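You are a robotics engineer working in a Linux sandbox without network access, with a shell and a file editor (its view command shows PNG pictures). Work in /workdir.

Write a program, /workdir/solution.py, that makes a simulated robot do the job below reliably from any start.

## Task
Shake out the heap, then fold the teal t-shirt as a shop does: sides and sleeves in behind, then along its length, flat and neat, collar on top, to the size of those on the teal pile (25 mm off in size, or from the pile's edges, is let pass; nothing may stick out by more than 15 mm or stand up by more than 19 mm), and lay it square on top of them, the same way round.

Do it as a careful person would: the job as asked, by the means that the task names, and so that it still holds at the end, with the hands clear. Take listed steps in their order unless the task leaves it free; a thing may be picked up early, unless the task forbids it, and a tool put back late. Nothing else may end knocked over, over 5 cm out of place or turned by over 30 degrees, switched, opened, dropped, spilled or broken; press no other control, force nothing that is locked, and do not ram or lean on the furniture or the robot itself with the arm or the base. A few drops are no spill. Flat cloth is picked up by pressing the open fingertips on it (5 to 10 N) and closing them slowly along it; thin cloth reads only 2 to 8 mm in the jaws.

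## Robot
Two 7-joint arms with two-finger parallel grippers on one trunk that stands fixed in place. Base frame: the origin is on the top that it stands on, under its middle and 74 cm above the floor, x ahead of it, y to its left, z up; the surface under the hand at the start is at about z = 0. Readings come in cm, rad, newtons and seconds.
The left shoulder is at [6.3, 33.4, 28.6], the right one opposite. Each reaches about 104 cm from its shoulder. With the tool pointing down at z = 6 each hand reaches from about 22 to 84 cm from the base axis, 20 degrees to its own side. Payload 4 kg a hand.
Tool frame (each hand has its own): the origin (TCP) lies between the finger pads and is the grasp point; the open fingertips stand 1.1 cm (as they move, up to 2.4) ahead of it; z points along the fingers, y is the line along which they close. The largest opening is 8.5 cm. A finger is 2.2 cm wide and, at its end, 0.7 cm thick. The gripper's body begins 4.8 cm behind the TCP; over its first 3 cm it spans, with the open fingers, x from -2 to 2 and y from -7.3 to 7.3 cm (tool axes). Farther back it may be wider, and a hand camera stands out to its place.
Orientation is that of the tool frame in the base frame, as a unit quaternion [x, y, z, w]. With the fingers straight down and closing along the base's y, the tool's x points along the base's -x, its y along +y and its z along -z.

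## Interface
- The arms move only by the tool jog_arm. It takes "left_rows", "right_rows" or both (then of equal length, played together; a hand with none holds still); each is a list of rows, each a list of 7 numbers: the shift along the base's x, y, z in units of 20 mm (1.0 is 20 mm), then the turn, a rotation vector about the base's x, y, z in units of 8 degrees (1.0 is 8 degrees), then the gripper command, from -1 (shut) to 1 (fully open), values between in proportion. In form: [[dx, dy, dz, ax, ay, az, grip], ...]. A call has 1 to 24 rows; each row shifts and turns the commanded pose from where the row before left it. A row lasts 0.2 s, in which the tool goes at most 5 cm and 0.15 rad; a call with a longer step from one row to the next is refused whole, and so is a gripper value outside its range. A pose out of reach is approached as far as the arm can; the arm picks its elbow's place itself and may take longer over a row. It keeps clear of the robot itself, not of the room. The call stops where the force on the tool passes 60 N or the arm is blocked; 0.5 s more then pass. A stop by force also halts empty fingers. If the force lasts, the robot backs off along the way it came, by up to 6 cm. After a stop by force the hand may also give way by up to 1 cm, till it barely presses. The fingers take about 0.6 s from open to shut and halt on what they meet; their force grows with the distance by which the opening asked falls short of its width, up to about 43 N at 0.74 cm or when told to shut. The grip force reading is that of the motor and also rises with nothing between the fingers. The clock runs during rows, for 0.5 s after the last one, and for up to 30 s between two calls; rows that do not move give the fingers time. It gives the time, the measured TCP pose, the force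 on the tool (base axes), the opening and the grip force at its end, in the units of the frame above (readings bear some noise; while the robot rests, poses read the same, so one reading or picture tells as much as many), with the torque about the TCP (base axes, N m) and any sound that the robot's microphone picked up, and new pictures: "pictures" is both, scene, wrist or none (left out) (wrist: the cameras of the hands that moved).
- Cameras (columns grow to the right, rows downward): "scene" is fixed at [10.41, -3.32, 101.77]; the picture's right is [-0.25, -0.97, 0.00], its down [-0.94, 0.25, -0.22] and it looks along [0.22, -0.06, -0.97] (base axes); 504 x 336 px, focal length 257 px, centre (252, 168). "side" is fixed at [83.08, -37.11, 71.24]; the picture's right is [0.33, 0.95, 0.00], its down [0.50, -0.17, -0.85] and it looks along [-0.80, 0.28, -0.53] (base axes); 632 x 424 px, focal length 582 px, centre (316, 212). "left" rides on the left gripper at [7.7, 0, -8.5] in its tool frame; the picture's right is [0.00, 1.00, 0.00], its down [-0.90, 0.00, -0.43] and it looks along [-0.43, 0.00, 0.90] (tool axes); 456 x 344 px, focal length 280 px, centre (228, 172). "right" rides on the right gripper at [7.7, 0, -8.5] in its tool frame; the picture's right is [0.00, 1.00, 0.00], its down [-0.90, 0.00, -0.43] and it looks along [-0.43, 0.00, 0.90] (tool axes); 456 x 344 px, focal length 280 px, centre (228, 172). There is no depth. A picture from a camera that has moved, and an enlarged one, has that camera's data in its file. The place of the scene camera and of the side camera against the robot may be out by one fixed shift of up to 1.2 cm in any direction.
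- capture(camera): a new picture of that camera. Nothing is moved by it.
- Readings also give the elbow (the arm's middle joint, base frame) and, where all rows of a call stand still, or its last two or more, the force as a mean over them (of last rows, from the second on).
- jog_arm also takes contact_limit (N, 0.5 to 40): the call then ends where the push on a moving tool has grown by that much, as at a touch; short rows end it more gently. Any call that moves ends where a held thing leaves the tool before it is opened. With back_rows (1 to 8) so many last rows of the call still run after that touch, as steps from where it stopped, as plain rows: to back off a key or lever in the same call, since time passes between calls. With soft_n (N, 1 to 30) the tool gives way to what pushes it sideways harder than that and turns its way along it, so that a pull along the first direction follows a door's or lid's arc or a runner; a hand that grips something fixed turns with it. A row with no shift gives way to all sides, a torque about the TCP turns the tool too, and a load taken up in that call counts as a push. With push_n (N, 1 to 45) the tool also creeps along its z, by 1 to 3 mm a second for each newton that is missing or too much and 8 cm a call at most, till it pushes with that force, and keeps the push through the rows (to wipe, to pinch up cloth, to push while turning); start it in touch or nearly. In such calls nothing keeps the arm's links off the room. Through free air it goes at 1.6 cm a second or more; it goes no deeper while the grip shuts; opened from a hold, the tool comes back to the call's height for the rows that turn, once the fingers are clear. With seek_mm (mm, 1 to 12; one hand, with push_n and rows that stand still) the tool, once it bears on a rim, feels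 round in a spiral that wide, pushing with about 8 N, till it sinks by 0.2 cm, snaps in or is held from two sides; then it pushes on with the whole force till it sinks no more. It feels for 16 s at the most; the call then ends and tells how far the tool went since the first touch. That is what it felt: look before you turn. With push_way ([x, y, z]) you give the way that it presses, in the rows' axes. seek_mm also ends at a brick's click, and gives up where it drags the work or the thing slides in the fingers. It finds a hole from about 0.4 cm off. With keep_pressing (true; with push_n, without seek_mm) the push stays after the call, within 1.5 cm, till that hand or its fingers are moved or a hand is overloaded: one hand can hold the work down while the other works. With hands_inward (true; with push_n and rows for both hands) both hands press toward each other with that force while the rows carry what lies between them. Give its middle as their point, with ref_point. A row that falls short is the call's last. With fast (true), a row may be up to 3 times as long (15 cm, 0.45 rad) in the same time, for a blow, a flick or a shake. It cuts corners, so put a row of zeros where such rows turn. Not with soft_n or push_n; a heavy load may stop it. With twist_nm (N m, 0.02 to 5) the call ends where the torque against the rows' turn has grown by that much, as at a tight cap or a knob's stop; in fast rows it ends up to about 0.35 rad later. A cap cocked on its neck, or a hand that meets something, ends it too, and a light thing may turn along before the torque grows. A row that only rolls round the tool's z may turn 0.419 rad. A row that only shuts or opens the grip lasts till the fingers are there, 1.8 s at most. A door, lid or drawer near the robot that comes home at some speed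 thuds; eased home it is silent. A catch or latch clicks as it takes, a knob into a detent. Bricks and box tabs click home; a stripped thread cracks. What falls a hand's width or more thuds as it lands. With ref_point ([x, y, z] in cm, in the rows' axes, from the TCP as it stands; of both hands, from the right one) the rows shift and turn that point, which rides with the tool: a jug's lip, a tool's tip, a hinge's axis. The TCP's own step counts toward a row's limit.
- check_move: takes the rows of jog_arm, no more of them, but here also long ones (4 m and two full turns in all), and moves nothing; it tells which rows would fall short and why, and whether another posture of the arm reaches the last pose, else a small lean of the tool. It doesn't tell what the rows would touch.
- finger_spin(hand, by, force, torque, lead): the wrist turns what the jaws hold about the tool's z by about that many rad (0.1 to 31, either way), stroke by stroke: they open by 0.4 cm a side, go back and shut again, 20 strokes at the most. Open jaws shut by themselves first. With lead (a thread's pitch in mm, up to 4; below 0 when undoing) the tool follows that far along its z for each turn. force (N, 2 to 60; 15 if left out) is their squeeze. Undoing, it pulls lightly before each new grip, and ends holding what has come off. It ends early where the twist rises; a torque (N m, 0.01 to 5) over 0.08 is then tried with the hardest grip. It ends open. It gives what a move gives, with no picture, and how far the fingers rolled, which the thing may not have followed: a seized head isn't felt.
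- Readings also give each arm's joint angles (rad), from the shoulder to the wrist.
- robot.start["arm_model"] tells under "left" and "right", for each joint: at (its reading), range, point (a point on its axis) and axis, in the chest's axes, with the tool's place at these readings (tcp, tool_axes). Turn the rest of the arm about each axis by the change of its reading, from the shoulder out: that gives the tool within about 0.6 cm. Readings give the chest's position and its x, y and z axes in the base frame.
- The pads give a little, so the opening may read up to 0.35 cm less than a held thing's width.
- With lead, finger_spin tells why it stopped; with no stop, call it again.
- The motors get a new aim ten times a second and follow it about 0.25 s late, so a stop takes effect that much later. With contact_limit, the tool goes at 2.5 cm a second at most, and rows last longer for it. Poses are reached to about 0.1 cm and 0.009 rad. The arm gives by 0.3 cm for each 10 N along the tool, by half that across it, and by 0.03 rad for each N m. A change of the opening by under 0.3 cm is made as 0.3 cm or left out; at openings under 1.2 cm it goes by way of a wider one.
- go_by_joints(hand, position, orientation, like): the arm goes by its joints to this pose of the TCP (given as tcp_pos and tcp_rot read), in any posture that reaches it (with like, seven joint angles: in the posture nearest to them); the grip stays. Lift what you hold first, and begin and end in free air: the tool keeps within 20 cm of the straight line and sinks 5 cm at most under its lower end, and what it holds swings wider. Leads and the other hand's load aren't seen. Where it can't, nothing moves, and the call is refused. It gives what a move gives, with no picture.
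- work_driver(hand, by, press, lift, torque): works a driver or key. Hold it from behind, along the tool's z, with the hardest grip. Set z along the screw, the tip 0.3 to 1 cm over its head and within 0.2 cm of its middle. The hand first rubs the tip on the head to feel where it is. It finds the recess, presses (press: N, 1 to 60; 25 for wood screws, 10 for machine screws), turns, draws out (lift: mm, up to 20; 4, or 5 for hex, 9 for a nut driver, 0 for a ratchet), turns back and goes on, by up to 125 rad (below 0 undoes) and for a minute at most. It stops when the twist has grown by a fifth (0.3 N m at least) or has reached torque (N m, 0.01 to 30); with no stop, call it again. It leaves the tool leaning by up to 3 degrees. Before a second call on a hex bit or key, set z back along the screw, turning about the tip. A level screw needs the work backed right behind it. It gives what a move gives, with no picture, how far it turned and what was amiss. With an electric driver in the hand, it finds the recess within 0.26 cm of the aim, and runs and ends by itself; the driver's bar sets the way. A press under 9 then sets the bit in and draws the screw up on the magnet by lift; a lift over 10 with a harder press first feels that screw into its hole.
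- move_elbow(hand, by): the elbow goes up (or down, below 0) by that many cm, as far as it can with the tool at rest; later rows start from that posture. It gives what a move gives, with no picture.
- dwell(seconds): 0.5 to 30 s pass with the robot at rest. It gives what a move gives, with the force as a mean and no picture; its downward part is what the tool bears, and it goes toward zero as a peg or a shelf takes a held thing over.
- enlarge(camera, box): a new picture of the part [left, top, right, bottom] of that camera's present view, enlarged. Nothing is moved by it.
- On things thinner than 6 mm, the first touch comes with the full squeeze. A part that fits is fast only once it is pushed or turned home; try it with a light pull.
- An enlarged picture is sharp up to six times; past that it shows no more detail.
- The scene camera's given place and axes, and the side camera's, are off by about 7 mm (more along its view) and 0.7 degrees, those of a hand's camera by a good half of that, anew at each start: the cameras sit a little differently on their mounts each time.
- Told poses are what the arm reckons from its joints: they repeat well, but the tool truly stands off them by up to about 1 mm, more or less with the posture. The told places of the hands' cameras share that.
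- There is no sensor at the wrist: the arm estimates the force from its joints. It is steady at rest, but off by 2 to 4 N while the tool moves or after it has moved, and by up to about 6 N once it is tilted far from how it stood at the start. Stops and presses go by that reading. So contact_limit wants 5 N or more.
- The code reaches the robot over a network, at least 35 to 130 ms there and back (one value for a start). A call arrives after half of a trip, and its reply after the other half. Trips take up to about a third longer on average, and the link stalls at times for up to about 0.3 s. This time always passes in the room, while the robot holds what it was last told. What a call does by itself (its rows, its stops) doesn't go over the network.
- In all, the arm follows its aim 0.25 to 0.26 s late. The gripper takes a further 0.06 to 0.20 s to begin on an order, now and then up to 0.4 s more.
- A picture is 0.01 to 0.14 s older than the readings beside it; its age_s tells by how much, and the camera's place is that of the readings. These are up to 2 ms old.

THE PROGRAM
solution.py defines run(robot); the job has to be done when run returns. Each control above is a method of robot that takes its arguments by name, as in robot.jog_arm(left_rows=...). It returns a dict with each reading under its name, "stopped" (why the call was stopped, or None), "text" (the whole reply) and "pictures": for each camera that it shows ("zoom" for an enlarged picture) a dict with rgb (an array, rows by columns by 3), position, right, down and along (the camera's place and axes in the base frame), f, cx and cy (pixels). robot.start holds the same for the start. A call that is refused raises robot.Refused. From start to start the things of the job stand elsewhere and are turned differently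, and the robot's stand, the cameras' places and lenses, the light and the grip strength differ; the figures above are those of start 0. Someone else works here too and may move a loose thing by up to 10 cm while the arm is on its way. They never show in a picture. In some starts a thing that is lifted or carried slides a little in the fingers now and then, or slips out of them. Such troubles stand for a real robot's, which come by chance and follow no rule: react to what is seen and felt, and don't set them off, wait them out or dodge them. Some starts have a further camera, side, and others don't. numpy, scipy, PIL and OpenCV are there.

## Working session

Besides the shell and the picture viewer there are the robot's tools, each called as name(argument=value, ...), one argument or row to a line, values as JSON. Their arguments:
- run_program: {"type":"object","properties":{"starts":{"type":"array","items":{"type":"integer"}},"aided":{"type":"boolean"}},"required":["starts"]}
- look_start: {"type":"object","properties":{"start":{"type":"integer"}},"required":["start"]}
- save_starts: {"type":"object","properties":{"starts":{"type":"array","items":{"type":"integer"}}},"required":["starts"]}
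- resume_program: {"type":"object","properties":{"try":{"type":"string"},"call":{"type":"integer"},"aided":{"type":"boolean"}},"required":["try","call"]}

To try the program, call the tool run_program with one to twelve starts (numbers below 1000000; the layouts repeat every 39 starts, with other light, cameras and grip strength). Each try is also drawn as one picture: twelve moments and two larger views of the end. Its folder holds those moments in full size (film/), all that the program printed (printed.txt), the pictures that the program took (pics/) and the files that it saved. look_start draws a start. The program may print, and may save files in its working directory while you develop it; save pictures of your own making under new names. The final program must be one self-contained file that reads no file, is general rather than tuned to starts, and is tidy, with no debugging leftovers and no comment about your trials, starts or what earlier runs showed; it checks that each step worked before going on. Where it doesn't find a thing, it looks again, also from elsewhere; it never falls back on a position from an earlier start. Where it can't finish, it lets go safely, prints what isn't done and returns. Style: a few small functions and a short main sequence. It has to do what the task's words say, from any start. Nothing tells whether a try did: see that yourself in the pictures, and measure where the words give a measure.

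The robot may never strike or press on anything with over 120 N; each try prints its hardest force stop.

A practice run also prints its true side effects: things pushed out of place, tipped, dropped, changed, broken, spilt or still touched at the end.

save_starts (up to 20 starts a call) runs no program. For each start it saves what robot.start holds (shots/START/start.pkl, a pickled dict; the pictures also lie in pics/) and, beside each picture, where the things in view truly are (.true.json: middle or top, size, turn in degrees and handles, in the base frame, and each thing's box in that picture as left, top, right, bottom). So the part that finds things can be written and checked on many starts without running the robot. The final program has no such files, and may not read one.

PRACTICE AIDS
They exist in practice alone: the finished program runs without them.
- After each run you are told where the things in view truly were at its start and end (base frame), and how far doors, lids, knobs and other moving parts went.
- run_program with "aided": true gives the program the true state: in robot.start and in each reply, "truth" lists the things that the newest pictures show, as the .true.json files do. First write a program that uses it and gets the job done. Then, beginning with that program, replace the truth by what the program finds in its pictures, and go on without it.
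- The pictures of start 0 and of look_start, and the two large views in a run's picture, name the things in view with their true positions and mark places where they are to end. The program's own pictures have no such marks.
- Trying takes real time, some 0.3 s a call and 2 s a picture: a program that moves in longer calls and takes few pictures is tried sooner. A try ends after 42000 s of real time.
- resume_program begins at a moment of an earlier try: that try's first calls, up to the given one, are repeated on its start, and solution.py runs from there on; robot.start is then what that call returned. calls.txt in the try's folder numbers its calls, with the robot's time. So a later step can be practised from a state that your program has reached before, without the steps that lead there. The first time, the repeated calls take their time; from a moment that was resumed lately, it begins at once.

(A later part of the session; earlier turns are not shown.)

```bash
cd /workdir; cat tools/common.py tools/hcal.py tools/prof.py tools/endbox.py tools/layfit.py tools/big.py; cat tools/fake.py | head -120
```

```text
import pickle, numpy as np, cv2, json
def project(cam,P):
    P=np.asarray(P,float)-np.asarray(cam['position'])
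    z=P@np.asarray(cam['along'])
    z=np.where(z>1e-3,z,1e-3)
    return np.stack([cam['cx']+cam['f']*(P@np.asarray(cam['right']))/z, cam['cy']+cam['f']*(P@np.asarray(cam['down']))/z],-1)
def ortho(cam,x0=-30,x1=90,y0=-100,y1=80,res=0.4,z=0):
    xs=np.arange(x1,x0,-res); ys=np.arange(y1,y0,-res)
    X,Y=np.meshgrid(xs,ys,indexing='ij')
    uv=project(cam,np.stack([X,Y,X*0+z],-1)).astype(np.float32)-0.5
    return cv2.remap(cam['rgb'],uv[...,0],uv[...,1],cv2.INTER_LINEAR)
def grid(im,x1=90,y1=80,res=0.4,step=20):
    im=im.copy()
    for x in range(-200,200,step):
        r=int((x1-x)/res)
        if 0<=r<im.shape[0]:
            im[r,::4]=(255,0,0); cv2.putText(im,str(x),(0,r),0,0.35,(255,255,0),1)
    for y in range(-200,200,step):
        c=int((y1-y)/res)
        if 0<=c<im.shape[1]:
            im[::4,c]=(255,0,0); cv2.putText(im,str(y),(c,10),0,0.35,(255,255,0),1)
    return im
def tile(ims,n):
    h=max(i.shape[0] for i in ims); w=max(i.shape[1] for i in ims)
    o=[]
    for i in ims:
        a=np.zeros((h,w,3),np.uint8); a[:i.shape[0],:i.shape[1]]=i; o.append(a)
    while len(o)%n: o.append(o[0]*0)
    return np.vstack([np.hstack(o[i:i+n]) for i in range(0,len(o),n)])
def save(p,im): cv2.imwrite(p,np.ascontiguousarray(im[...,::-1]))
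def load(p):
    c=json.load(open(p[:-4]+'.json')); c={k:(np.array(v) if isinstance(v,list) else v) for k,v in c.items()}
    c['rgb']=np.ascontiguousarray(cv2.imread(p)[...,::-1]); return c
"""stereo top against true top for every survey"""
import sys,re,os,pickle; sys.path.insert(0,os.path.dirname(__file__))
from rp import *
from types import SimpleNamespace as NS
from multiprocessing import Pool
G={}; exec(open('/workdir/src/core.py').read(),G); way=G['way']
def one(a):
    run,sid=a; out=[]
    log=open(f'/workdir/runs/{int(run):03d}_start{sid}/log.txt').read()
    E=[p for p in pics(run,sid) if re.search('^tidy',p[0])]
    m=re.findall(r'## pile pile=\{middle=(\[.*?\]) heading=(\S+) length=(\S+) width=(\S+) top=(\S+)',log)[-1]
    pile=NS(middle=np.array(eval(m[0])),heading=float(m[1]),length=float(m[2]),width=float(m[3]),top=float(m[4]))
    for k in range(0,len(E),2):
        P=[load(p[1]) for p in E[k:k+2]]; rel=G['Relief'](P,pile); ex=rel.excess(pile); c=np.unravel_index(ex.argmax(),ex.shape)
        out.append((sid,k//2,E[k][2]['top'],rel.z[c],ex[c],rel.u[c],rel.v[c],P,pile))
    return out
if __name__=='__main__':
    R=sum(Pool(6).map(one,[(sys.argv[1],s) for s in sids(sys.argv[1])]),[])
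    pickle.dump(R,open(f'/workdir/old/surveys{sys.argv[1]}.pkl','wb'))
    for r in R: print('%d %d true %.1f stereo %.1f excess %.1f at %.1f %.1f'%r[:7], '  <<<' if abs(r[2]-r[3])>0.45 else '')
    d=np.array([r[3]-r[2] for r in R]); print(d.mean(),np.median(d),d.std())
import sys,pickle,numpy as np,re,cv2
sys.path.insert(0,'/workdir/tools'); from common import *
G={}; exec(open('/workdir/src/core.py').read(),G)
run=sys.argv[1]; R=pickle.load(open(f'/workdir/old/surveys{run}.pkl','rb')); ims=[]
for sid in sorted({r[0] for r in R}):
    W=re.findall(r'## did what=(\S+)',open(f'/workdir/runs/{run}_start{sid}/log.txt').read()); D=[r for r in R if r[0]==sid]
    if 'tuck_in' not in W: continue
    k=W.index('tuck_in'); im=np.full((330,460,3),255,np.uint8)
    for j,c in ((k-1,(0,0,0)),(k,(255,0,0)),(k+1,(0,160,0)),(len(D)-1,(0,0,255))):
        rel=G['Relief'](D[j][7],D[j][8]); o=rel.overhang(D[j][8]); u=rel.u[:,0]
        for s in (0,1):
            y0=85+165*s; cv2.polylines(im,[np.int32(np.c_[230+u*11,y0-24*o[s].clip(-3,4)])],False,c,1,cv2.LINE_AA)
            for g in range(-2,4): im[y0-24*g,::(2 if g==0 else 8)]=120
    cv2.putText(im,f'{sid}',(3,14),0,0.5,(0,0,0),1); im[-1]=0; im[:,-1]=0; ims.append(im)
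save('/workdir/view/'+sys.argv[2],tile(ims,4))
"""truth after the last pat in the pile's frame"""
import sys,re,numpy as np; sys.path.insert(0,'/workdir/tools')
from rp import pics,sids
for run in sys.argv[1:]:
  for sid in sids(run):
    log=open(f'/workdir/runs/{int(run):03d}_start{sid}/log.txt').read()
    P=eval(re.search(r'## true (.*)',log).group(1))
    L=[p for p in pics(run,sid) if re.search('^(end|pat|tidy)',p[0]) and p[2]]
    if not L or not P: continue
    c,yaw=max(P,key=lambda p:p[0][2]); a=np.radians((yaw+180)%180-90)
    f=lambda p:np.r_[(np.array(p[:2])-c[:2])@np.array([[np.cos(a),-np.sin(a)],[np.sin(a),np.cos(a)]])].round(1)
    t=L[-1][2]; B=np.array([f(p) for p in t['box']]); s=B[np.argsort(B[:,0])]; near,far=s[:2][np.argsort(s[:2,1])],s[2:][np.argsort(s[2:,1])]
    m=re.findall(r'## measures (.*)',log)[-1]; m=dict(x.split('=') for x in m.split())
    pm=re.findall(r'## pile pile=\{middle=(\[.*?\]) heading=(\S+)',log)[-1]
    print(run,sid,f"near={near.tolist()} far={far.tolist()} top={t['top']} neck={f(t['neck']).tolist()} | L{m['left_side']} R{m['right_side']} W{m['width']} pileerr={f(eval(pm[0])).tolist()} {float(pm[1])-np.degrees(a):.1f}")
import sys,re,numpy as np,pickle; sys.path.insert(0,'/workdir/tools')
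from rp import pics,sids
way=lambda h:np.array([np.cos(np.radians(h)),np.sin(np.radians(h))])
rows=[]
for run in sys.argv[1:]:
  for sid in sids(run):
    log=open(f'/workdir/runs/{int(run):03d}_start{sid}/log.txt').read()
    PP=pics(run,sid); L=[p for p in PP if re.search('^(end|pat|tidy)',p[0]) and p[2]]
    m=re.findall(r'## skew (.*)',log); P=eval(re.search(r'## true (.*)',log).group(1))
    if not L or not m or not P: continue
    S={k:float(v) for k,v in (x.split('=') for x in m[-1].split())}
    c,yaw=max(P,key=lambda p:p[0][2]); h=(yaw+180)%180-90
    f=lambda p:np.array([(np.array(p[:2])-c[:2])@way(h),(np.array(p[:2])-c[:2])@way(h+90)])
    t=L[0][2]; B=np.array([f(p) for p in t['box']]); s=B[np.argsort(B[:,0])]; near,far=s[:2][np.argsort(s[:2,1])],s[2:][np.argsort(s[2:,1])]
    pm=re.findall(r'## pile pile=\{middle=(\[.*?\]) heading=(\S+)',log)[-1]; pe=f(eval(pm[0])); he=float(pm[1])-h
    hem=np.array([f(p) for p in t['own_corners'][:2]]); n=f(t['neck'])
    # packet on the table, in the frame of its fold
    k=[p for p in PP if p[0].startswith('check_packet') and p[2]][-1][2]; K=np.array(k['box'])[:,:2]; K=K[np.argsort(K[:,1])]; F=K[2:][np.argsort(-K[2:,0])]; N=K[:2]
    a=(F[1]-F[0]); a/=np.linalg.norm(a); g=lambda p:(np.array(p[:2])-F.mean(0))@a
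    M={k_:float(v) for k_,v in (x.split('=') for x in re.findall(r'## measures (.*)',log)[0].split())}
    r=dict(run=int(run),sid=sid,skew=S['skew'],lean=S.get('lean',0),sq=S['square']-h,reach=np.hypot(c[0]-6,c[1]+33),px=c[0],py=c[1],h=h,half=S.get('half',0),pev=pe[1],he=he,tneck=g(k['neck']),tnear=np.mean([g(p) for p in N]),them=np.mean([g(p) for p in k['own_corners'][:2]]),themw=abs(g(k['own_corners'][0])-g(k['own_corners'][1])),
      nu=n[0],nv=n[1],nearv=near[:,1].mean(),hemv=hem[:,1].mean(),hemw=abs(hem[1,1]-hem[0,1]),hemu=hem[:,0].mean(),farv=far[:,1].mean(),faru=far[:,0].mean(),fang=-np.degrees(np.arctan2(far[1,0]-far[0,0],far[1,1]-far[0,1])),L=M.get('left_side',0),R=M.get('right_side',0))
    rows.append(r)
print(' '.join(f'{k:>5s}' for k in rows[0]))
for r in rows: print(' '.join(f'{v:5.1f}' if isinstance(v,float) else f'{v:5d}' for v in r.values()))
pickle.dump(rows,open('/workdir/old/lay.pkl','wb'))
"""big.py RUN sid,...: last survey pictures + film's last view"""
import sys,os; sys.path.insert(0,os.path.dirname(__file__))
from rp import *
run=sys.argv[1]; ims=[]
for sid in sys.argv[2].split(','):
    d=f'/workdir/runs/{int(run):03d}_start{sid}'
    files=sorted(glob.glob(d+'/pics/*_left.png'),key=lambda f:int(os.path.basename(f).split('_')[0]))
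    for f in files[-2:]:
        im=load(f)['rgb'][0:300,80:380]; ims.append(cv2.resize(im,None,fx=2.6,fy=2.6,interpolation=cv2.INTER_CUBIC))
save('/workdir/view/a.png',tile(ims,2))
"""kinematic dry run with schematic pictures: checks that code runs, poses have margin and arms keep apart"""
import sys,pickle,numpy as np,os,json,glob,cv2
sys.path.insert(0,'/workdir/tools'); from common import project
from scipy.spatial.transform import Rotation as Rot
os.makedirs('/tmp/dry',exist_ok=True)
src=open('/workdir/solution.py').read()
LIM = np.array([3.05, 2.19, 3.05, 2.53, 3.05, 2.04, 3.05])
def layout(sid):
    T={'p':dict(centre={8:[50,37],25:[42.4,35]}.get(sid),yaw=88)}
    for f in glob.glob(f'/workdir/shots/{sid}/pics/*.true.json'):
        for t in json.load(open(f))['things']:
            if t['name']=='teal t-shirt': T['s']=t
            elif t['name'].startswith('folded') and t['centre'][2]>2: T['p']=t
    return T
def balls(h,p,R):
    q=G['posture'](h,p,R); s=G['SIDE'][h]; M=R.as_matrix(); p=np.array(p); S=np.array([6,33*s,28.57]); az=-s*q[0]
    E=S+42.08*np.array([np.sin(q[1])*np.cos(az),np.sin(q[1])*np.sin(az),np.cos(q[1])]); W=p-30.95*M[:,2]
    o=[(a+(b-a)*t,r) for a,b,r in ((S*[1,1,0],S,4.6),(S,E,5.5),(E,W,4.8),(W,p-8*M[:,2],4.6)) for t in np.linspace(0,1,10)]
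    o+=[(p+M@[7.7,0,-9.5],3),(p,1.5),(p+M@[0,4.5,-6],2.5),(p+M@[0,-4.5,-6],2.5)]
    return np.array([x[0] for x in o]),np.array([x[1] for x in o])
def stack():
    fr,st=sys._getframe(1),[]
    while fr: st.append(fr.f_code.co_name); fr=fr.f_back
    return st
TOP=[(2,-9.7),(0,-7.7),(1.7,-4.5),(2.2,0),(1.7,4.5),(0,7.7),(2,9.7)]
HALF=[(6.8,20.8),(17.3,36),(29.8,29.6),(28.4,24.3),(67.5,22.7)]
MIR=lambda l:[(u,-v) for u,v in l[::-1]]
STAGES=('lay_diagonal','draw_over_edge','fold_second_side','fold_length','lay_on_pile')
class R:
    dry=1
    class Refused(Exception): pass
    def __init__(s,sid):
        s.start=pickle.load(open(f'/workdir/shots/{sid}/start.pkl','rb')); s.s=dict(s.start); s.t=0; s.bad={}; T=layout(sid)
        s.p=np.array(T['p']['centre'][:2]); s.yaw=T['p']['yaw']-90; s.far=57+5*np.ceil((s.p[0]-37.5)/5)
        s.heap=np.array(T['s']['centre'][:2]); s.tip=np.array(T['s']['own_corners'][2][:2]); s.rel={}; s.stage='heap'; s.drags=0; s.O=None
    def out(s): s.s=dict(s.s,t=round(s.t,1),text='',stopped=None); return s.s
    def flag(s,k,v,info):
        st=[x for x in stack() if x not in('flag','chk','jog_arm','call','jog','move','go_by_joints')]; i=max(i for i,x in enumerate(st) if x in('do_job','test_job')); k=('/'.join(st[:i][::-1][:3]),k)
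        if k not in s.bad or v<s.bad[k][0]: s.bad[k]=(round(float(v),2),info)
    def chk(s):
        B={}
        for h in ('left','right'):
            p,R=s.s[h+'_tcp_pos'],Rot.from_quat(s.s[h+'_tcp_rot']); q=G['posture'](h,p,R); m=min((LIM-abs(q)).min(),q[3]-0.3); s.s[h+'_joint angles']=q.tolist()
            if s.t>7 and not m>0.03: s.flag('lim '+h,m if m==m else -9,(np.round(p).tolist(),np.round(q,1).tolist()))
            if s.t>7 and q[1]<-0.25 and s.s[h+'_width']==0.4 and 'overview' not in stack(): s.flag('q2 '+h,q[1],np.round(p).tolist())
            B[h]=balls(h,p,R); c,r=B[h]; g=(np.hypot(c[:,0],c[:,1])-r-np.where(c[:,2]<8,7,3)).min()
            if s.t>7 and g<3: s.flag('pole '+h,g,np.round(p).tolist())
            g=(np.linalg.norm(c[30:,None]-c[:10],axis=2)-r[30:,None]-r[:10]).min()
            if g<3: s.flag('base '+h,g,np.round(p).tolist())
            g=(c[30:41,2]-r[30:41]).min()
            if g<1: s.flag('table '+h,g,np.round(p).tolist())
        g=(np.linalg.norm(B['left'][0][:,None]-B['right'][0],axis=2)-B['left'][1][:,None]-B['right'][1]); ij=np.unravel_index(g.argmin(),g.shape); g=g.min()
        if g<3 and s.t>7: s.flag('arms',g,[np.round(s.s[h+'_tcp_pos']).tolist() for h in B]+[int(i) for i in ij])
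    def go_by_joints(s,hand,position,orientation,like=None):
        s.s=dict(s.s); s.s[hand+'_tcp_pos']=position; s.s[hand+'_tcp_rot']=orientation; s.t+=4; s.chk(); return s.out()
    def jog_arm(s,**k):
        s.s=dict(s.s); n=max(len(k.get(h+'_rows') or []) for h in ('left','right')); assert 0<n<=24
        if 'contact_limit' in k: n=n*5//9
        for i in range(n):
            for h in ('left','right'):
                rows=k.get(h+'_rows')
                if not rows: continue
                r=np.array(rows[i]); f=3 if k.get('fast') else 1
                assert np.linalg.norm(r[:3])*2<=5*f and np.radians(np.linalg.norm(r[3:6])*8)<=0.15*f and -1<=r[6]<=1,r
                s.s[h+'_tcp_pos']=(np.array(s.s[h+'_tcp_pos'])+2*r[:3]).round(3).tolist()
                s.s[h+'_tcp_rot']=(Rot.from_rotvec(np.radians(8*r[3:6]))*Rot.from_quat(s.s[h+'_tcp_rot'])).as_quat().tolist()
                if s.s[h+'_width']<=0.4 and r[6]>-0.9 and 'set_grip' in stack():
                    st=stack(); p=np.array(s.s[h+'_tcp_pos'][:2])
                    if 'put_down' in st and 'release' in st: s.stage='heap'; s.heap=p+[12,-12]; s.tip=p; s.drags=0
                    for name in STAGES:
                        if name in st: s.stage=name; s.rel[h]=p; s.drags+=(name=='draw_over_edge' and h=='right'); break
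                if 'catch_lowest' in stack(): s.drags=0; s.stage='heap'
                s.s[h+'_width']=max(0.4,(r[6]+1)*4.25); s.s[h+'_grasp_force']=30
            s.chk()
        s.t+=0.5+0.2*n; return s.out()
    def capture(s,camera):
        if camera not in('left','right'): return dict(s.out(),pictures={camera:None})
        R_=Rot.from_quat(s.s[camera+'_tcp_rot']); p=np.array(s.s[camera+'_tcp_pos'])
        c=dict(position=p+R_.apply([7.7,0,-8.5]),right=R_.apply([0,1,0]),down=R_.apply([-0.9023,0,-0.4311]),along=R_.apply([-0.4311,0,0.9023]),f=280,cx=228,cy=172)
        im=np.full((344,456,3),(70,55,30),np.uint8); way=G['way']; TEAL=(40,125,130); YEL=(220,190,70)
        def poly(P,col):
            P=np.array(P,float); P=np.concatenate([a+(b-a)*np.linspace(0,1,20)[:,None] for a,b in zip(P,np.roll(P,-1,0))]); P=P[(P-c['position'])@c['along']>2]
            if len(P)>2: cv2.fillPoly(im,[np.int32(np.clip(project(c,P),-4000,4000)*8-4)],col,shift=3)
        def shirt(O,h,out,z,up=0):
            f=lambda l:[np.minimum(np.r_[O[:2],z]+u*way(h)+v*way(h+90),[s.far+1,99,99]) for u,v in l]
            poly(f(out),TEAL)
            if up: poly(f([(24,-8),(28.5,-8),(28.5,8),(24,8)]),YEL)
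        poly([(-10,s.p[1]-97,0),(s.far,s.p[1]-97,0),(s.far,s.p[1]+25,0),(-10,s.p[1]+25,0)],(190,190,180))
        shirt(s.p-18.6*way(s.yaw)[:2],s.yaw,TOP+[(4,14.3),(37.2,14.3),(37.2,-14.3),(4,-14.3)],3.9,1)
        L=np.array(s.s['right_tcp_pos']); st=stack(); rect=lambda l:TOP+[(4,13.5),(l,13.6-l*0.028),(l,-13.6+l*0.028),(4,-13.5)]
        if 'catch_lowest' in st: L=np.array(s.s[('right' if camera=='left' else 'left')+'_tcp_pos']); poly([L,L+[9,0,-40],L+[6,0,-62],L+[4,3,-71],L+[-8,0,-55],L+[-7,0,-30]],TEAL)
        elif s.stage=='heap':
            a=G['bearing'](s.tip-s.heap); poly([np.r_[s.tip,0]]+[np.r_[s.heap,0]+11*way(a+t) for t in range(30,340,20)],TEAL)
        elif s.stage=='lay_diagonal': shirt(s.rel['right']+[19,9],137,TOP+HALF+MIR(HALF),0.3)
        elif s.stage=='draw_over_edge' and s.drags<3: shirt(s.rel['right']+[19,-8.8],91,TOP+[(6.8,21),(67.5,22.7)]+MIR(HALF),0.3,s.drags==2)
        elif s.stage=='draw_over_edge': s.O=s.rel['right']+[13,-6]; shirt(s.O,90,TOP+[(4,13.5),(67.5,11.8)]+MIR(HALF),0.3)
        elif s.stage=='fold_second_side' and 'look' in st: shirt(s.O,90,rect(67.5),0.3)
        elif s.stage=='fold_second_side': s.O=L[:2]+[-15.5,-20.5]; shirt(s.O,82,rect(36),0.3)
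        elif s.stage=='fold_length': shirt(s.O,82,rect(36.5),1.3)
        else: shirt(s.p-18.3*way(s.yaw)[:2],s.yaw,rect(36.5),6,1)
        return dict(s.out(),pictures={camera:dict(c,rgb=im)})
    def dwell(s,seconds): s.t+=seconds; return s.out()
def patch(G,r):
    old=G['Relief'].__init__
    def init(s,pics,pile):
        C=G['CELL']; way=G['way']
        s.u,s.v=np.meshgrid(np.arange(-24,24,C),np.arange(-20,20,C),indexing='ij')
        s.xyz=pile.middle+s.u[...,None]*way(pile.heading)+s.v[...,None]*way(pile.heading+90)
        s.cloth=(abs(s.u)<18.3)&(abs(s.v)<14.2); s.yellow=(abs(s.u-8)<2.2)&(abs(s.v)<8); s.z=np.where(s.cloth,3.9,0.)
        if r.stage=='lay_on_pile':
            s.cloth|=(abs(s.u+4)<10)&(s.v>-14.9)&(s.v<16.6)|(abs(s.u-15)<2)&(abs(s.v)<16); s.z=5.9*s.cloth
            for u,v in ((-16,-12),(-16,12),(-15,0),(-10.5,-12.5),(-10.5,12.5),(-10.5,0),(10.5,12.5),(10.5,-12.5),(17,12.5),(17,-12.5),(17,0)): s.z+=0.8*(np.hypot(s.u-u,s.v-v)<0.5)
    G['Relief'].__init__=init
os.chdir('/tmp/dry')
for sid in map(int,sys.argv[1:]):
    open('log.txt','w'); G={}; exec(src,G); r=R(sid); patch(G,r); G['run'](r); print('start',sid,'time',round(r.t),r.stage)
    for k,v in r.bad.items(): print('   ',k,v)
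```

```bash
cd /workdir; cat tools/rp.py tools/seq.py; python tools/endbox.py 25; ls runs/025_start301 runs/025_start301/pics | head -80
```

```text
import sys,glob,os,re,json; sys.path.insert(0,os.path.dirname(__file__))
from common import *
def pics(run,sid):
    d=f'/workdir/runs/{int(run):03d}_start{sid}'
    files=sorted(f for f in glob.glob(d+'/pics/*.png') if not os.path.basename(f).startswith('000'))
    files.sort(key=lambda f:int(os.path.basename(f).split('_')[0]))
    lines=[l for l in open(d+'/log.txt') if ' PIC ' in l]
    out=[]
    if len(files)<len(lines)-3: files=[]
    for f,l in zip(files or [None]*len(lines),lines):
        m=re.match(r'(\d+) PIC (\S+) ?(.*)',l.strip()); t=None
        if m.group(3):
            mm=re.match(r'(\[\[.*?\]\]) neck (\[.*?\]) open (\S+) top (\S+) box (\[\[.*\]\])',m.group(3))
            if mm: t=dict(own_corners=json.loads(mm.group(1)),neck=json.loads(mm.group(2)),open=float(mm.group(3)),top=float(mm.group(4)),box=json.loads(mm.group(5)))
        out.append((m.group(2),f,t))
    return out
def sids(run): return sorted(int(f.split('start')[-1]) for f in glob.glob(f'/workdir/runs/{int(run):03d}_start*'))
if __name__=='__main__':
    # rp.py out ncol scale mode run sids(,|all) tagregex
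    out,n,sc,mode,run,ss,pat=sys.argv[1],int(sys.argv[2]),float(sys.argv[3]),sys.argv[4],sys.argv[5],sys.argv[6],sys.argv[7]
    ims=[]
    for sid in (sids(run) if ss=='all' else ss.split(',')):
        for tag,f,t in pics(run,sid):
            if not re.search(pat,tag): continue
            c=load(f); pts=(t['own_corners']+[t['neck']]) if t else []
            if mode=='ortho':
                res=0.25/sc; im=ortho(c,0,85,-75,35,res); uv=[((35-p[1])/res,(85-p[0])/res) for p in pts]; im=grid(im,85,35,res)
            else:
                k=sc*456/c['rgb'].shape[1]
                im=np.ascontiguousarray(cv2.resize(c['rgb'],None,fx=k,fy=k,interpolation=cv2.INTER_AREA if k<1 else cv2.INTER_CUBIC)); uv=[project(c,p)*k for p in pts]
            for i,p in enumerate(uv):
                if np.abs(p).max()<3000: cv2.circle(im,(int(p[0]),int(p[1])),2,[(255,0,0),(255,128,0),(255,0,255),(80,80,255),(255,255,255)][i],-1)
            cv2.putText(im,f"{sid} {tag} top={t['top'] if t else ''}",(3,14),0,0.45,(255,255,0),1)
            ims.append(im)
    save(out,tile(ims,n))
"""seq.py RUN sid,...: second picture of each survey after the lay"""
import sys,os,re; sys.path.insert(0,os.path.dirname(__file__))
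from rp import *
run=sys.argv[1]; rows=[]
for sid in sys.argv[2].split(','):
    log=open(f'/workdir/runs/{int(run):03d}_start{sid}/log.txt').read()
    W=re.findall(r'## did what=(\S+)',log)
    E=[p for p in pics(run,sid) if re.search('^tidy',p[0])][1::2]; ims=[]
    for w,p in zip(W,E):
        im=load(p[1])['rgb'][10:290,110:350].astype(float); im=np.uint8(np.clip(im*150/np.median(im[100:200,80:160,1]),0,255)); im=np.ascontiguousarray(im)
        cv2.putText(im,f"{sid} {w} {p[2]['top'] if p[2] else ''}",(3,12),0,0.45,(255,0,255),1); ims.append(im)
    rows+= (ims+[ims[0]*0]*8)[:8]
save('/workdir/view/a.png',tile(rows,8))
25 273 near=[[-14.7, -13.8], [-15.0, 14.5]] far=[[17.6, -13.5], [18.3, 14.4]] top=7.4 neck=[-16.6, 0.9] | L1.3 R1.4 W2.4 pileerr=[0.4, 0.5] 0.0
25 274 near=[[-15.3, -13.6], [-15.5, 14.1]] far=[[19.2, -13.2], [19.1, 13.8]] top=6.7 neck=[-16.6, -0.3] | L1.73 R0.93 W2.05 pileerr=[-0.0, 0.3] 0.4
25 275 near=[[-14.1, -12.5], [-12.3, 14.2]] far=[[18.6, -12.9], [20.1, 11.4]] top=7.0 neck=[-14.4, 1.5] | L0.23 R-0.57 W-0.94 pileerr=[0.6, 0.4] -0.2
25 277 near=[[-15.6, -12.2], [-14.7, 14.0]] far=[[17.6, -12.7], [17.5, 13.0]] top=7.1 neck=[-16.8, 0.2] | L0.1 R-0.1 W-0.3 pileerr=[-0.4, 0.0] -0.0
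25 279 near=[[-15.9, -11.3], [-13.6, 16.5]] far=[[17.4, -12.7], [19.5, 13.8]] top=7.5 neck=[-16.3, 3.7] | L1.3 R-0.7 W0.3 pileerr=[0.1, 0.7] -1.0
25 294 near=[[-14.5, -14.2], [-16.5, 14.7]] far=[[17.9, -12.7], [18.9, 14.0]] top=7.0 neck=[-17.2, 1.9] | L1.13 R0.63 W1.47 pileerr=[0.4, 0.6] -0.1
25 297 near=[[-16.4, -11.0], [-13.8, 15.7]] far=[[17.1, -13.2], [19.0, 13.1]] top=7.2 neck=[-17.6, 3.3] | L0.72 R0.52 W0.93 pileerr=[0.2, 0.4] -0.4
25 299 near=[[-15.3, -14.0], [-14.8, 14.0]] far=[[18.2, -12.6], [18.9, 13.2]] top=6.8 neck=[-16.0, 0.6] | L1.75 R0.05 W1.5 pileerr=[0.6, 0.3] 1.0
25 301 near=[[-13.8, -13.7], [-15.2, 14.5]] far=[[19.6, -14.6], [19.8, 13.4]] top=7.0 neck=[-16.1, 0.6] | L3.1 R1.4 W2.7 pileerr=[1.0, 0.4] -1.0
25 302 near=[[-15.4, -13.5], [-16.4, 14.1]] far=[[18.2, -13.0], [17.7, 13.8]] top=7.0 neck=[-17.3, 0.9] | L0.55 R0.05 W0.3 pileerr=[0.0, 0.5] -0.2
25 305 near=[[-14.3, -13.4], [-15.4, 12.5]] far=[[17.9, -13.5], [18.4, 12.3]] top=7.0 neck=[-15.8, -0.3] | L-0.35 R0.65 W-0.6 pileerr=[0.2, -0.0] -1.0
25 307 near=[[-14.2, -13.9], [-12.4, 15.0]] far=[[18.8, -12.8], [17.6, 11.7]] top=7.1 neck=[-15.7, 0.4] | L0.53 R1.53 W0.56 pileerr=[0.8, 0.1] 0.6
runs/025_start301:
calls.txt
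film
film.png
log.txt
pics
printed.txt
solution.py

runs/025_start301/pics:
000_left.json
000_left.png
000_right.json
000_right.png
000_scene.json
000_scene.png
000_side.json
000_side.png
006_left.json
006_left.png
012_left.json
012_left.png
014_left.json
014_left.png
017_left.json
017_left.png
022_right.json
022_right.png
025_right.json
025_right.png
041_left.json
041_left.png
043_left.json
043_left.png
056_right.json
056_right.png
073_left.json
073_left.png
077_right.json
077_right.png
093_left.json
093_left.png
097_right.json
097_right.png
118_left.json
118_left.png
122_right.json
122_right.png
136_right.json
136_right.png
139_left.json
139_left.png
148_right.json
148_right.png
155_left.json
155_left.png
157_left.json
157_left.png
159_left.json
159_left.png
161_left.json
161_left.png
174_scene.json
174_scene.png
176_scene.json
176_scene.png
182_left.json
182_left.png
184_left.json
184_left.png
195_left.json
195_left.png
197_left.json
197_left.png
208_left.json
208_left.png
210_left.json
210_left.png
222_left.json
222_left.png
```

```bash
cd /workdir; python tools/seq.py 25 301,297,273,275
```

```text
(no output)
```

View /workdir/view/a.png

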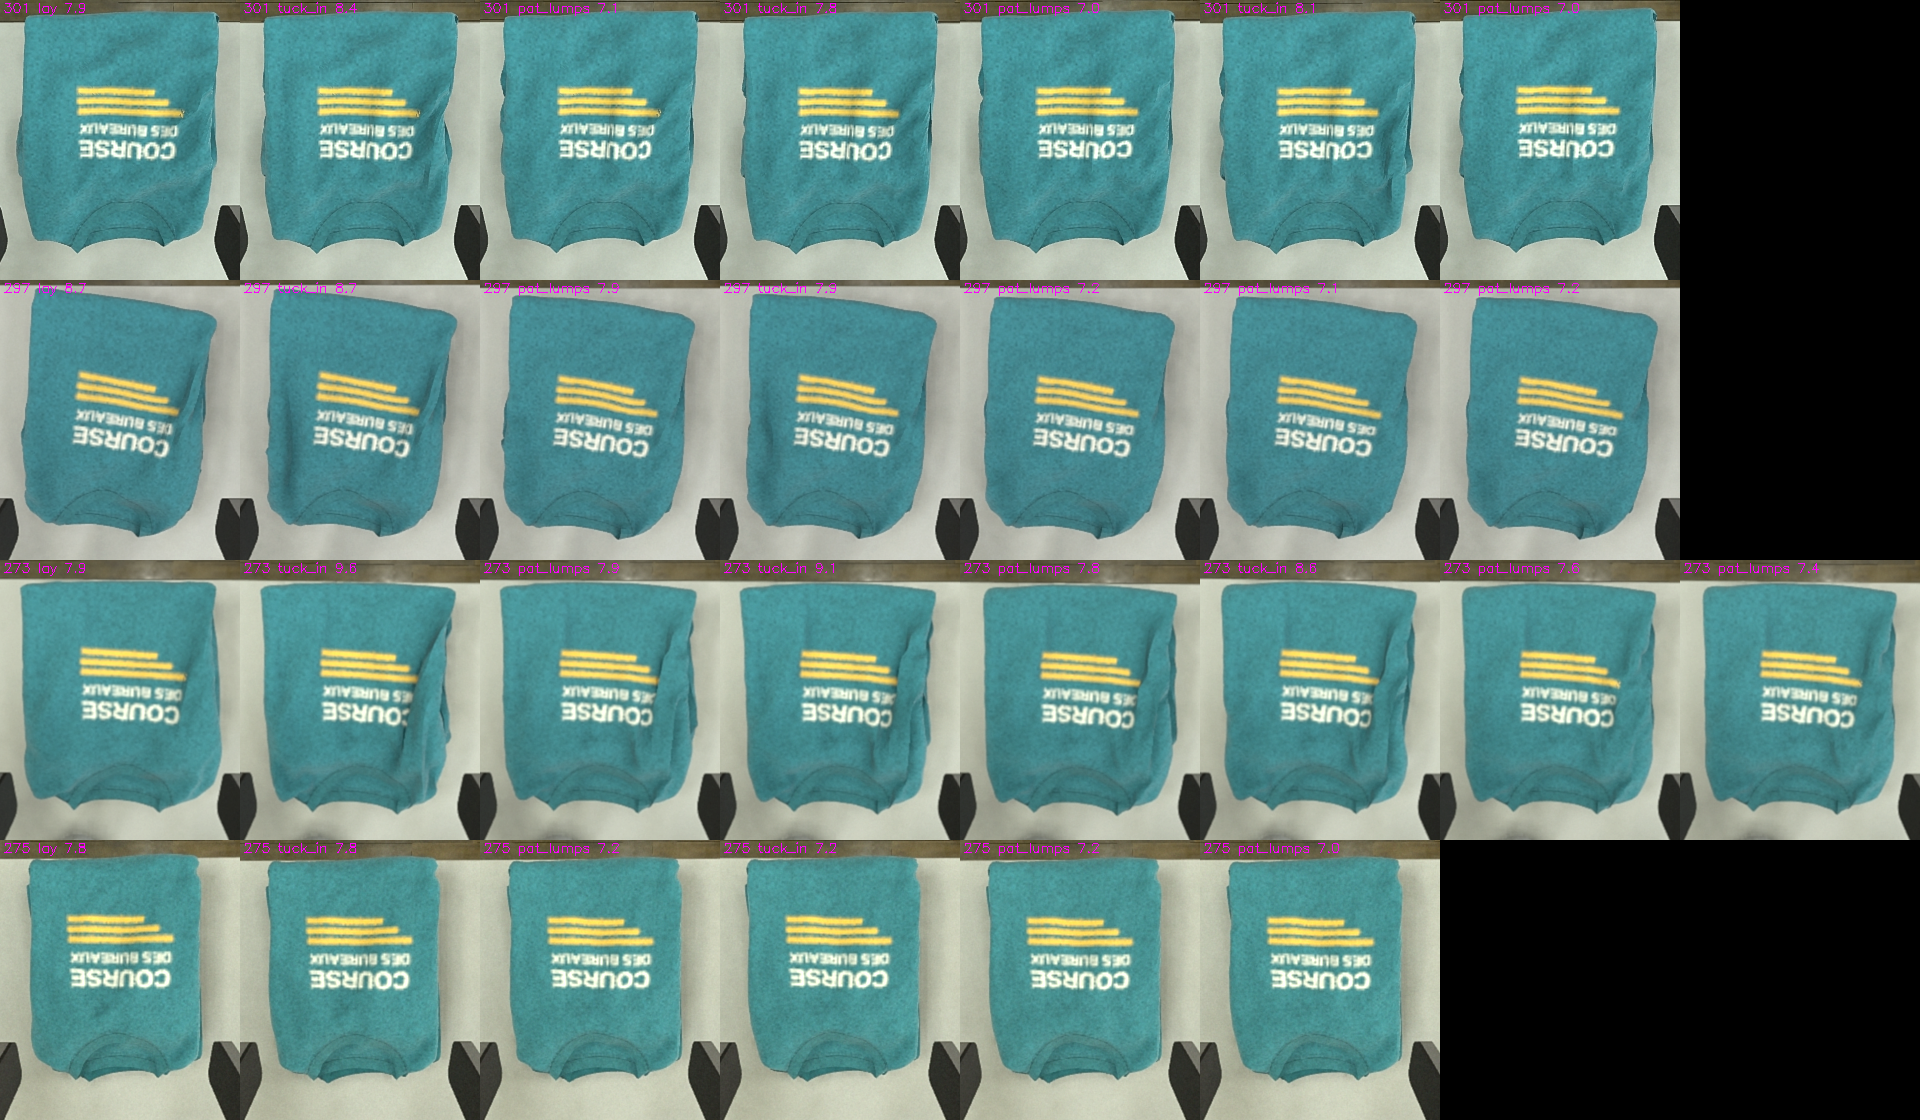

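```bash
cd /workdir; python tools/layfit.py 22 23 24 25; cat /tmp/fit.py; grep -h "## strip\|## half\|## packet" runs/025_start*/log.txt
```

```text
  run   sid  skew  lean    sq reach    px    py     h  half   pev    he tneck tnear  them themw    nu    nv nearv  hemv  hemw  hemu  farv  faru  fang     L     R
   22   158  -1.0  -2.3  -7.4  83.3  46.4  39.9   4.0   9.8  -0.1   0.1   1.3   2.2   1.8   5.8 -15.0   1.0   2.8   5.3  15.5 -10.3  -1.3  18.9  -2.9   1.8  -0.5
   22   159  -0.4  -1.8  -6.3  84.1  48.7  39.5  -4.0   9.8  -0.3  -0.1   1.1   1.7   2.7   7.9 -13.8  -0.1   4.3   4.4  16.9  -9.4  -1.0  19.5  -1.0   2.5  -0.7
   22   162  -1.4  -2.8  -9.6  86.0  52.2  39.5   1.0  10.4   0.0  -1.0   1.8   1.5   0.7   7.7 -16.0   1.8   2.7   5.4  18.1  -8.0  -0.7  19.5  -5.9   2.6  -0.6
   22   163  -0.8  -0.8  -4.5  74.0  44.4  30.3   6.0  10.6   0.2  -0.4  -0.7  -1.7  -2.0  13.6 -16.0   0.5   1.3   3.0  22.1  -7.3  -0.9  20.1  -1.0   0.5   2.4
   22   164  -1.1  -2.4  -7.3  82.2  49.7  36.6   1.0  10.2   1.0   0.2   1.3   1.2   0.6   8.9 -15.6  -0.5   0.2   6.8  19.4  -9.1   0.8  19.5  -1.7   3.5  -0.3
   22   166  -1.9  -0.4  -4.7  63.6  41.9  19.5   2.0   9.6  -0.5  -1.4   0.8   0.9  -1.9  14.0 -15.1  -0.9   1.5   2.5  15.8 -10.7  -2.7  18.2  -5.2  -0.8   0.5
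   22   169   0.8   1.3  -1.0  70.5  49.8  22.3   7.0  10.5   0.3  -1.4   0.1  -0.8  -3.0   9.9 -16.1  -2.5  -2.4   2.0  18.2  -7.6  -0.1  19.7   4.4  -0.1   3.6
   22   177   1.3   2.8   3.7  62.4  39.0  20.0  -4.0  10.3  -0.2  -0.1  -0.6  -1.1  -0.2   7.3 -14.5  -5.3  -3.3  -1.9  16.7  -8.8  -0.7  19.1   8.5  -1.1   4.1
   22   178   0.3   1.8   1.7  62.8  40.2  19.7   0.0  10.7   0.1  -0.0  -0.3  -0.6   0.0  10.6 -16.5  -2.4  -1.6  -4.2  22.9  -9.9  -0.3  18.2   4.2  -0.8   3.5
   22   182  -0.4  -1.9  -5.5  84.9  50.7  39.2  -1.0  10.1   0.2   1.0   0.9   0.6   0.5   7.4 -16.6   1.6   1.0   4.2  19.4 -10.3   0.8  19.0   0.5   1.4  -0.6
   22   186  -0.2  -0.4  -2.7  75.8  48.3  29.9  -9.0  11.2   0.6   0.7   0.6   0.5  -1.0  14.4 -15.5  -1.1  -1.0   3.4  16.7  -8.4   0.2  19.7   1.8   1.2   1.3
   22   193  -1.7  -1.4  -5.1  72.2  42.2  29.5   1.0  10.0  -0.1   0.2   0.9  -0.4   1.4   5.2 -16.5   1.3   2.0   1.5  13.5  -9.0  -0.2  18.0  -1.0   1.0  -0.1
   23   195  -0.3   0.9  -0.5  65.1  36.8  24.4   0.0   9.4  -0.1  -0.0   1.4   0.9   2.1   4.8 -16.6  -0.2   0.5   0.4  12.5 -13.6  -0.2  16.4  -1.4  -0.2  -0.1
   23   202  -0.7  -0.7  -3.8  74.0  44.4  30.3   6.0  10.5   0.3   0.0  -0.6  -0.0  -1.8  10.0 -17.5   2.6   1.0   0.5  17.0  -9.8  -0.7  18.6  -3.3   0.9   0.7
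   23   203   0.0  -0.9  -5.5  82.2  49.7  36.6   1.0   9.9   0.4  -1.0  -1.0   1.0  -2.3   7.6 -16.0   2.3   1.6   3.4  15.1 -10.1   0.0  18.0  -1.7   0.6  -0.2
   23   204  -1.1  -0.5  -2.6  69.9  44.9  25.1   6.0  10.2   0.4   0.8   1.0  -0.2   0.3  11.2 -16.2  -1.6   0.0   0.9  17.9 -10.7   0.4  17.7   0.8  -0.2   1.1
   23   208  -0.2   0.2  -2.0  70.5  49.8  22.3   7.0  10.1   0.6  -0.0   0.2   0.1  -2.5  12.8 -17.1   0.3   0.3   1.1  15.0 -11.3   0.6  17.8   0.4   0.4   1.1
   23   211  -0.9  -1.1  -5.8  77.7  52.2  29.5   1.0  10.4  -0.3  -1.0   1.1   0.3  -2.1  13.1 -17.4   0.7   0.1   4.1  19.5  -9.2   0.1  17.8  -3.6   2.6  -0.2
   23   214  -1.1  -2.0  -5.7  81.5  41.4  40.4   3.0   9.9   0.8   1.0  -0.0   1.2  -2.7  13.3 -17.1   1.5   1.5   3.5  19.9 -10.8   0.8  17.4  -0.8   1.5  -0.2
   23   217   0.7   2.0   2.0  62.8  40.2  19.7   0.0  10.0  -0.1  -0.0   0.8   1.1   0.2   8.0 -17.0  -2.2  -0.8  -0.0  14.7 -11.1   0.6  16.9   4.4  -0.9   2.5
   23   225   0.1  -0.1  -1.8  75.8  48.3  29.9  -9.0  10.4   0.7   0.9   0.3   0.6   1.2   6.7 -17.8   1.1   0.0   0.9  22.2 -11.8   0.7  17.2   1.2   0.9   1.3
   24   234  -0.7   0.4  -1.4  65.2  36.9  24.4   0.0  10.1   0.4  -0.0  -0.0  -0.7  -0.4   8.5 -14.2  -1.1  -1.5   1.6  17.1  -9.1   0.4  18.4   2.0  -0.1   3.0
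   24   236  -0.1  -1.2  -5.2  83.3  46.4  39.9   4.0  10.1   0.4  -0.2   0.4   0.9  -1.1  13.3 -15.6   2.1   0.9   3.2  18.7 -10.2   0.2  19.2  -3.3   1.1  -0.3
   24   240  -0.5  -1.8  -7.3  86.0  52.2  39.5   1.0   9.7  -0.3  -1.0   0.1   1.7   0.9   5.6 -16.1   1.1   1.5   2.9  14.4  -9.2  -1.2  18.9  -5.3   0.8  -0.8
   24   241  -0.5  -0.3  -3.7  74.0  44.4  30.3   6.0   9.8  -0.5  -0.6  -0.1   1.0   0.3   7.5 -14.9   1.0   0.5   0.6  15.5  -9.5  -1.1  19.3  -0.1  -0.6   1.6
   24   245   0.1   0.5  -0.7  71.0  50.7  22.2   6.0  10.2   0.3   0.6  -0.2  -0.5  -0.3   4.5 -16.3  -0.2   1.4   0.1  14.3 -10.2   0.7  18.6   2.2   0.4  -0.1
   24   249  -1.3  -1.7  -7.2  79.1  47.2  34.5   1.0  10.0  -0.0  -1.0   0.3   2.9  -0.2  13.3 -15.6   1.4   1.9   2.5  18.6  -7.5  -0.8  19.4  -0.8   0.4   1.1
   24   250  -0.5  -0.9  -5.4  77.7  52.2  29.5   1.0  11.0   0.3  -1.0   1.2   1.5   0.6   9.7 -17.1   1.4   1.1   2.5  22.6  -9.3  -0.1  18.4  -3.5   1.8   0.1
   24   253  -0.9  -1.7  -5.6  81.5  41.4  40.4   3.0   9.9   0.6   0.6   0.7   1.3  -1.8  16.7 -16.8   2.1  -0.5   0.7  23.2  -8.6   0.5  19.3   0.6   1.2   2.2
   24   254   0.5   0.8  -1.6  70.9  46.5  25.2   1.0  10.1  -0.0  -1.0   0.3   0.7   0.3  10.1 -15.8   0.1  -0.8   0.9  17.3  -7.4  -0.9  19.1   0.6  -0.2   0.8
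   24   255  -0.2   1.2   0.2  62.4  39.0  20.0  -4.0   9.5  -0.4  -0.1   0.8   1.3   1.7   7.3 -16.1  -1.5  -0.2  -0.1  18.5 -10.4  -0.5  17.9   4.2  -0.6   3.5
   24   259   0.5   0.0  -2.4  77.3  43.0  34.9   0.0   9.5   0.5   0.0  -0.6   0.2  -2.8  10.8 -15.1  -0.0   1.6   2.1  11.7 -11.8   0.2  17.7  -1.9  -0.8  -0.4
   24   264   0.1  -0.1  -3.1  75.8  48.3  29.9  -9.0   9.8   0.1  -0.5  -0.9  -1.2  -1.9   8.3 -16.1   0.1   2.0   3.2  20.0  -9.2  -0.7  18.7  -0.2   1.5   0.7
   25   273  -0.2   0.9  -0.5  65.2  36.9  24.4   0.0  10.6   0.5   0.0  -0.4  -1.9  -0.0  14.3 -16.5   0.7   0.2   0.3  18.1  -8.8   0.6  18.1   1.0   1.0   2.3
   25   274  -1.1  -1.4  -5.0  77.3  50.3  30.3  -1.0  10.8   0.3   0.4   0.8   1.5   0.9   9.0 -16.6   0.5   2.3   3.0  17.4  -8.5   0.2  19.0  -2.4   2.6  -0.3
   25   275  -0.6  -1.6  -6.2  83.3  46.4  39.9   4.0   9.5   0.4  -0.2   0.4   2.5   2.1   8.0 -14.3   1.5   1.6   2.3  15.3 -10.3  -0.8  19.5  -3.5   1.4  -0.6
   25   277   0.2   0.2  -1.9  74.6  46.4  29.7   0.0   9.8  -0.0  -0.0  -0.3  -0.2   1.2   5.5 -16.4   0.4   1.1   1.5  13.9 -10.6   0.1  17.7  -0.9  -0.2   0.2
   25   279  -0.3  -1.7  -7.2  86.0  52.2  39.5   1.0  10.2   0.7  -1.0   0.3   0.1  -0.4  10.9 -16.6   3.7   3.1   3.0  15.1  -7.8   0.5  18.4  -5.4   1.9  -0.4
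   25   294  -0.4   1.0  -0.2  62.4  39.0  20.0  -4.0  10.4   0.6  -0.1   0.2  -0.9  -1.3  14.9 -17.1   1.7   0.0  -0.3  21.8  -8.4   0.7  18.4  -0.3   0.8   1.8
   25   297  -0.9  -0.1  -3.1  68.7  44.6  23.8  -3.0   9.9   0.4  -0.4  -1.2  -0.7  -1.4  10.8 -17.6   3.5   2.1   3.6  20.6  -6.8   0.1  18.3  -6.2   1.3  -0.4
   25   299  -0.5  -1.8  -5.3  84.9  50.7  39.2  -1.0   9.9   0.3   1.0   0.1   0.7   4.4  10.9 -16.2   1.5   1.5   2.1  22.5 -11.0   0.2  18.3  -2.0   2.0  -0.8
   25   301   0.2   0.5  -2.3  70.7  47.2  24.5   1.0  11.2   0.4  -1.0  -1.5  -0.2  -1.8  12.5 -16.1   0.5   0.8   4.1  24.6  -4.8  -0.7  19.5  -1.4   2.2   1.7
   25   302   0.7   1.1  -0.2  70.0  45.2  25.0   5.0  10.4   0.5  -0.2  -0.2  -0.6   0.5   9.1 -17.2   0.9   0.8   0.8  18.4  -9.1   0.1  18.4  -1.0   0.6   1.2
   25   305   1.6   1.3  -0.5  74.9  47.2  29.5   1.0   9.5  -0.0  -1.0  -1.4  -1.0  -0.8   6.8 -15.5  -0.2  -0.2   1.6  15.4  -9.8  -0.6  18.1  -0.3  -0.3   0.3
   25   307   1.7   2.2   3.1  68.1  48.9  19.9  -2.0   9.4   0.1   0.6  -0.9  -0.6  -3.5  14.6 -15.4   0.2   0.1  -0.2  16.5  -9.7  -0.4  18.7   3.7  -0.4   3.0
import pickle,numpy as np
R=pickle.load(open('/workdir/old/lay.pkl','rb'))
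for r in R:
    r['side']=(r['L']-r['R'])/2+r['pev']; r['rc']=r['reach']-74.5; r['mix']=(r['side']+r['nearv']+r['nv'])/3
    r['st']=-((1.15 if r['run']==22 else 0.45)*r['lean']+0.1)+r['pev']-16.5*np.radians(r['he'])
def fit(y,xs,runs):
    D=[r for r in R if r['run'] in runs]; X=np.array([[r[x] for x in xs]+[1] for r in D]); Y=np.array([r[y] for r in D])
    b=np.linalg.lstsq(X,Y,rcond=None)[0]; res=Y-X@b; s=np.sqrt(res@res/(len(Y)-len(b))); se=s*np.sqrt(np.diag(np.linalg.inv(X.T@X)))
    print(f'{y:6s} n={len(Y)} mean {Y.mean():5.2f} sd {Y.std():.2f} -> {s:.2f} :',' '.join(f'{x}={v:.2f}±{e:.2f}' for x,v,e in zip(xs+['1'],b,se)))
for y in ('side','nearv','nv','hemv','mix','fang','farv'):
    fit(y,['skew','rc'],(23,24,25)); fit(y,['skew','rc','pev','he'],(23,24,25)); fit(y,['skew','rc','sq','st'],(22,23,24,25)); fit(y,['tneck','skew','rc','pev'],(23,24,25)); print()
fit('hemw',['themw','half'],(22,23,24,25))
## half near=[-10.8, -12.9] edges=[[16.3, 32.2], [64.2, 22.9]]
## strip box={middle=[24.6, -33.0, 0.0] heading=86.63 length=67.24 width=26.55} sides=[[-0.7, 25.2], [-0.5, 25.7], [17.0, 25.5], [0.3, 25.0], [0.4, 24.5]]
## packet box={middle=[37.7, -12.4, 0.0] heading=80.13 length=35.93 width=29.49}
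## half near=[-13.2, -14.8] edges=[[17.5, 35.0], [65.6, 22.0]]
## strip box={middle=[32.2, -26.9, 0.0] heading=90.34 length=68.08 width=26.24} sides=[[0.2, 26.0], [0.2, 26.3], [6.5, 26.0], [0.5, 26.0], [-0.1, 25.4]]
## packet box={middle=[40.6, -8.0, 0.0] heading=85.19 length=36.9 width=28.57}
## half near=[-12.2, -14.5] edges=[[18.6, 34.4], [65.9, 19.4]]
## strip box={middle=[25.9, -18.6, 0.0] heading=84.62 length=68.26 width=25.48} sides=[[-3.1, 20.7], [-2.3, 22.4], [11.4, 23.1], [-0.5, 24.1], [-0.2, 24.2]]
## packet box={middle=[36.0, -7.8, 0.0] heading=77.74 length=34.54 width=25.95}
## half near=[-12.0, -14.5] edges=[[17.8, 35.6], [66.4, 22.1]]
## strip box={middle=[25.4, -27.6, 0.0] heading=88.57 length=68.64 width=25.73} sides=[[-0.4, 24.5], [0.3, 24.7], [12.2, 25.4], [0.3, 25.6], [0.2, 25.4]]
## packet box={middle=[38.2, -8.8, 0.0] heading=80.86 length=35.0 width=26.91}
## half near=[-12.7, -14.5] edges=[[17.7, 35.4], [65.9, 21.7]]
## strip box={middle=[31.6, -19.0, 0.0] heading=88.61 length=68.5 width=26.32} sides=[[-0.7, 24.9], [-0.1, 25.7], [10.6, 25.3], [0.6, 25.2], [0.2, 24.5]]
## packet box={middle=[38.6, -8.3, 0.0] heading=82.87 length=36.35 width=27.01}
## half near=[-12.1, -14.3] edges=[[18.0, 34.9], [65.5, 21.4]]
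## strip box={middle=[24.5, -37.5, 0.0] heading=87.16 length=67.92 width=26.55} sides=[[-0.6, 25.5], [-0.5, 25.7], [17.5, 25.7], [0.0, 25.4], [-0.3, 24.8]]
## packet box={middle=[37.1, -17.8, 0.0] heading=81.77 length=36.4 width=28.24}
## half near=[-12.8, -13.0] edges=[[17.5, 34.3], [64.7, 21.2]]
## strip box={middle=[26.3, -30.2, 0.0] heading=91.66 length=67.22 width=25.52} sides=[[-0.2, 24.8], [-0.2, 25.1], [13.7, 24.8], [-0.1, 25.2], [-0.3, 24.0]]
## packet box={middle=[37.4, -14.1, 0.0] heading=81.38 length=36.17 width=26.55}
## half near=[-12.8, -16.0] edges=[[18.7, 35.3], [66.4, 20.5]]
## strip box={middle=[30.2, -20.1, 0.0] heading=88.1 length=68.51 width=25.47} sides=[[-1.3, 23.0], [-0.5, 24.1], [9.0, 24.3], [0.5, 24.2], [0.1, 23.8]]
## packet box={middle=[40.4, -8.2, 0.0] heading=77.47 length=35.7 width=26.42}
## half near=[-13.9, -15.4] edges=[[18.2, 34.8], [65.5, 20.7]]
## strip box={middle=[28.4, -30.8, 0.0] heading=90.0 length=68.1 width=26.7} sides=[[-0.1, 26.6], [0.1, 26.5], [16.2, 26.1], [-0.1, 26.0], [0.1, 25.6]]
## packet box={middle=[38.2, -14.2, 0.0] heading=83.21 length=37.71 width=29.06}
## half near=[-13.2, -15.3] edges=[[18.4, 35.5], [66.4, 20.8]]
## strip box={middle=[26.5, -33.2, 0.0] heading=89.41 length=69.11 width=26.04} sides=[[-0.1, 25.7], [0.2, 26.0], [15.7, 25.9], [0.6, 25.8], [0.2, 25.7]]
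## packet box={middle=[39.8, -12.4, 0.0] heading=82.06 length=35.59 width=27.76}
## half near=[-13.0, -14.1] edges=[[18.9, 34.9], [66.0, 21.0]]
## strip box={middle=[25.2, -26.2, 0.0] heading=90.0 length=68.7 width=25.8} sides=[[-0.4, 24.2], [-0.4, 25.1], [16.1, 25.1], [-0.1, 24.8], [-0.1, 23.9]]
## packet box={middle=[38.9, -8.5, 0.0] heading=80.54 length=34.23 width=26.34}
## half near=[-11.9, -13.6] edges=[[18.1, 35.6], [66.0, 22.9]]
## strip box={middle=[31.3, -38.7, 0.0] heading=90.77 length=69.25 width=24.95} sides=[[0.2, 25.1], [0.2, 24.5], [4.1, 24.8], [-0.1, 24.2], [-0.1, 23.6]]
## packet box={middle=[39.4, -19.1, 0.0] heading=84.29 length=34.33 width=27.16}
```

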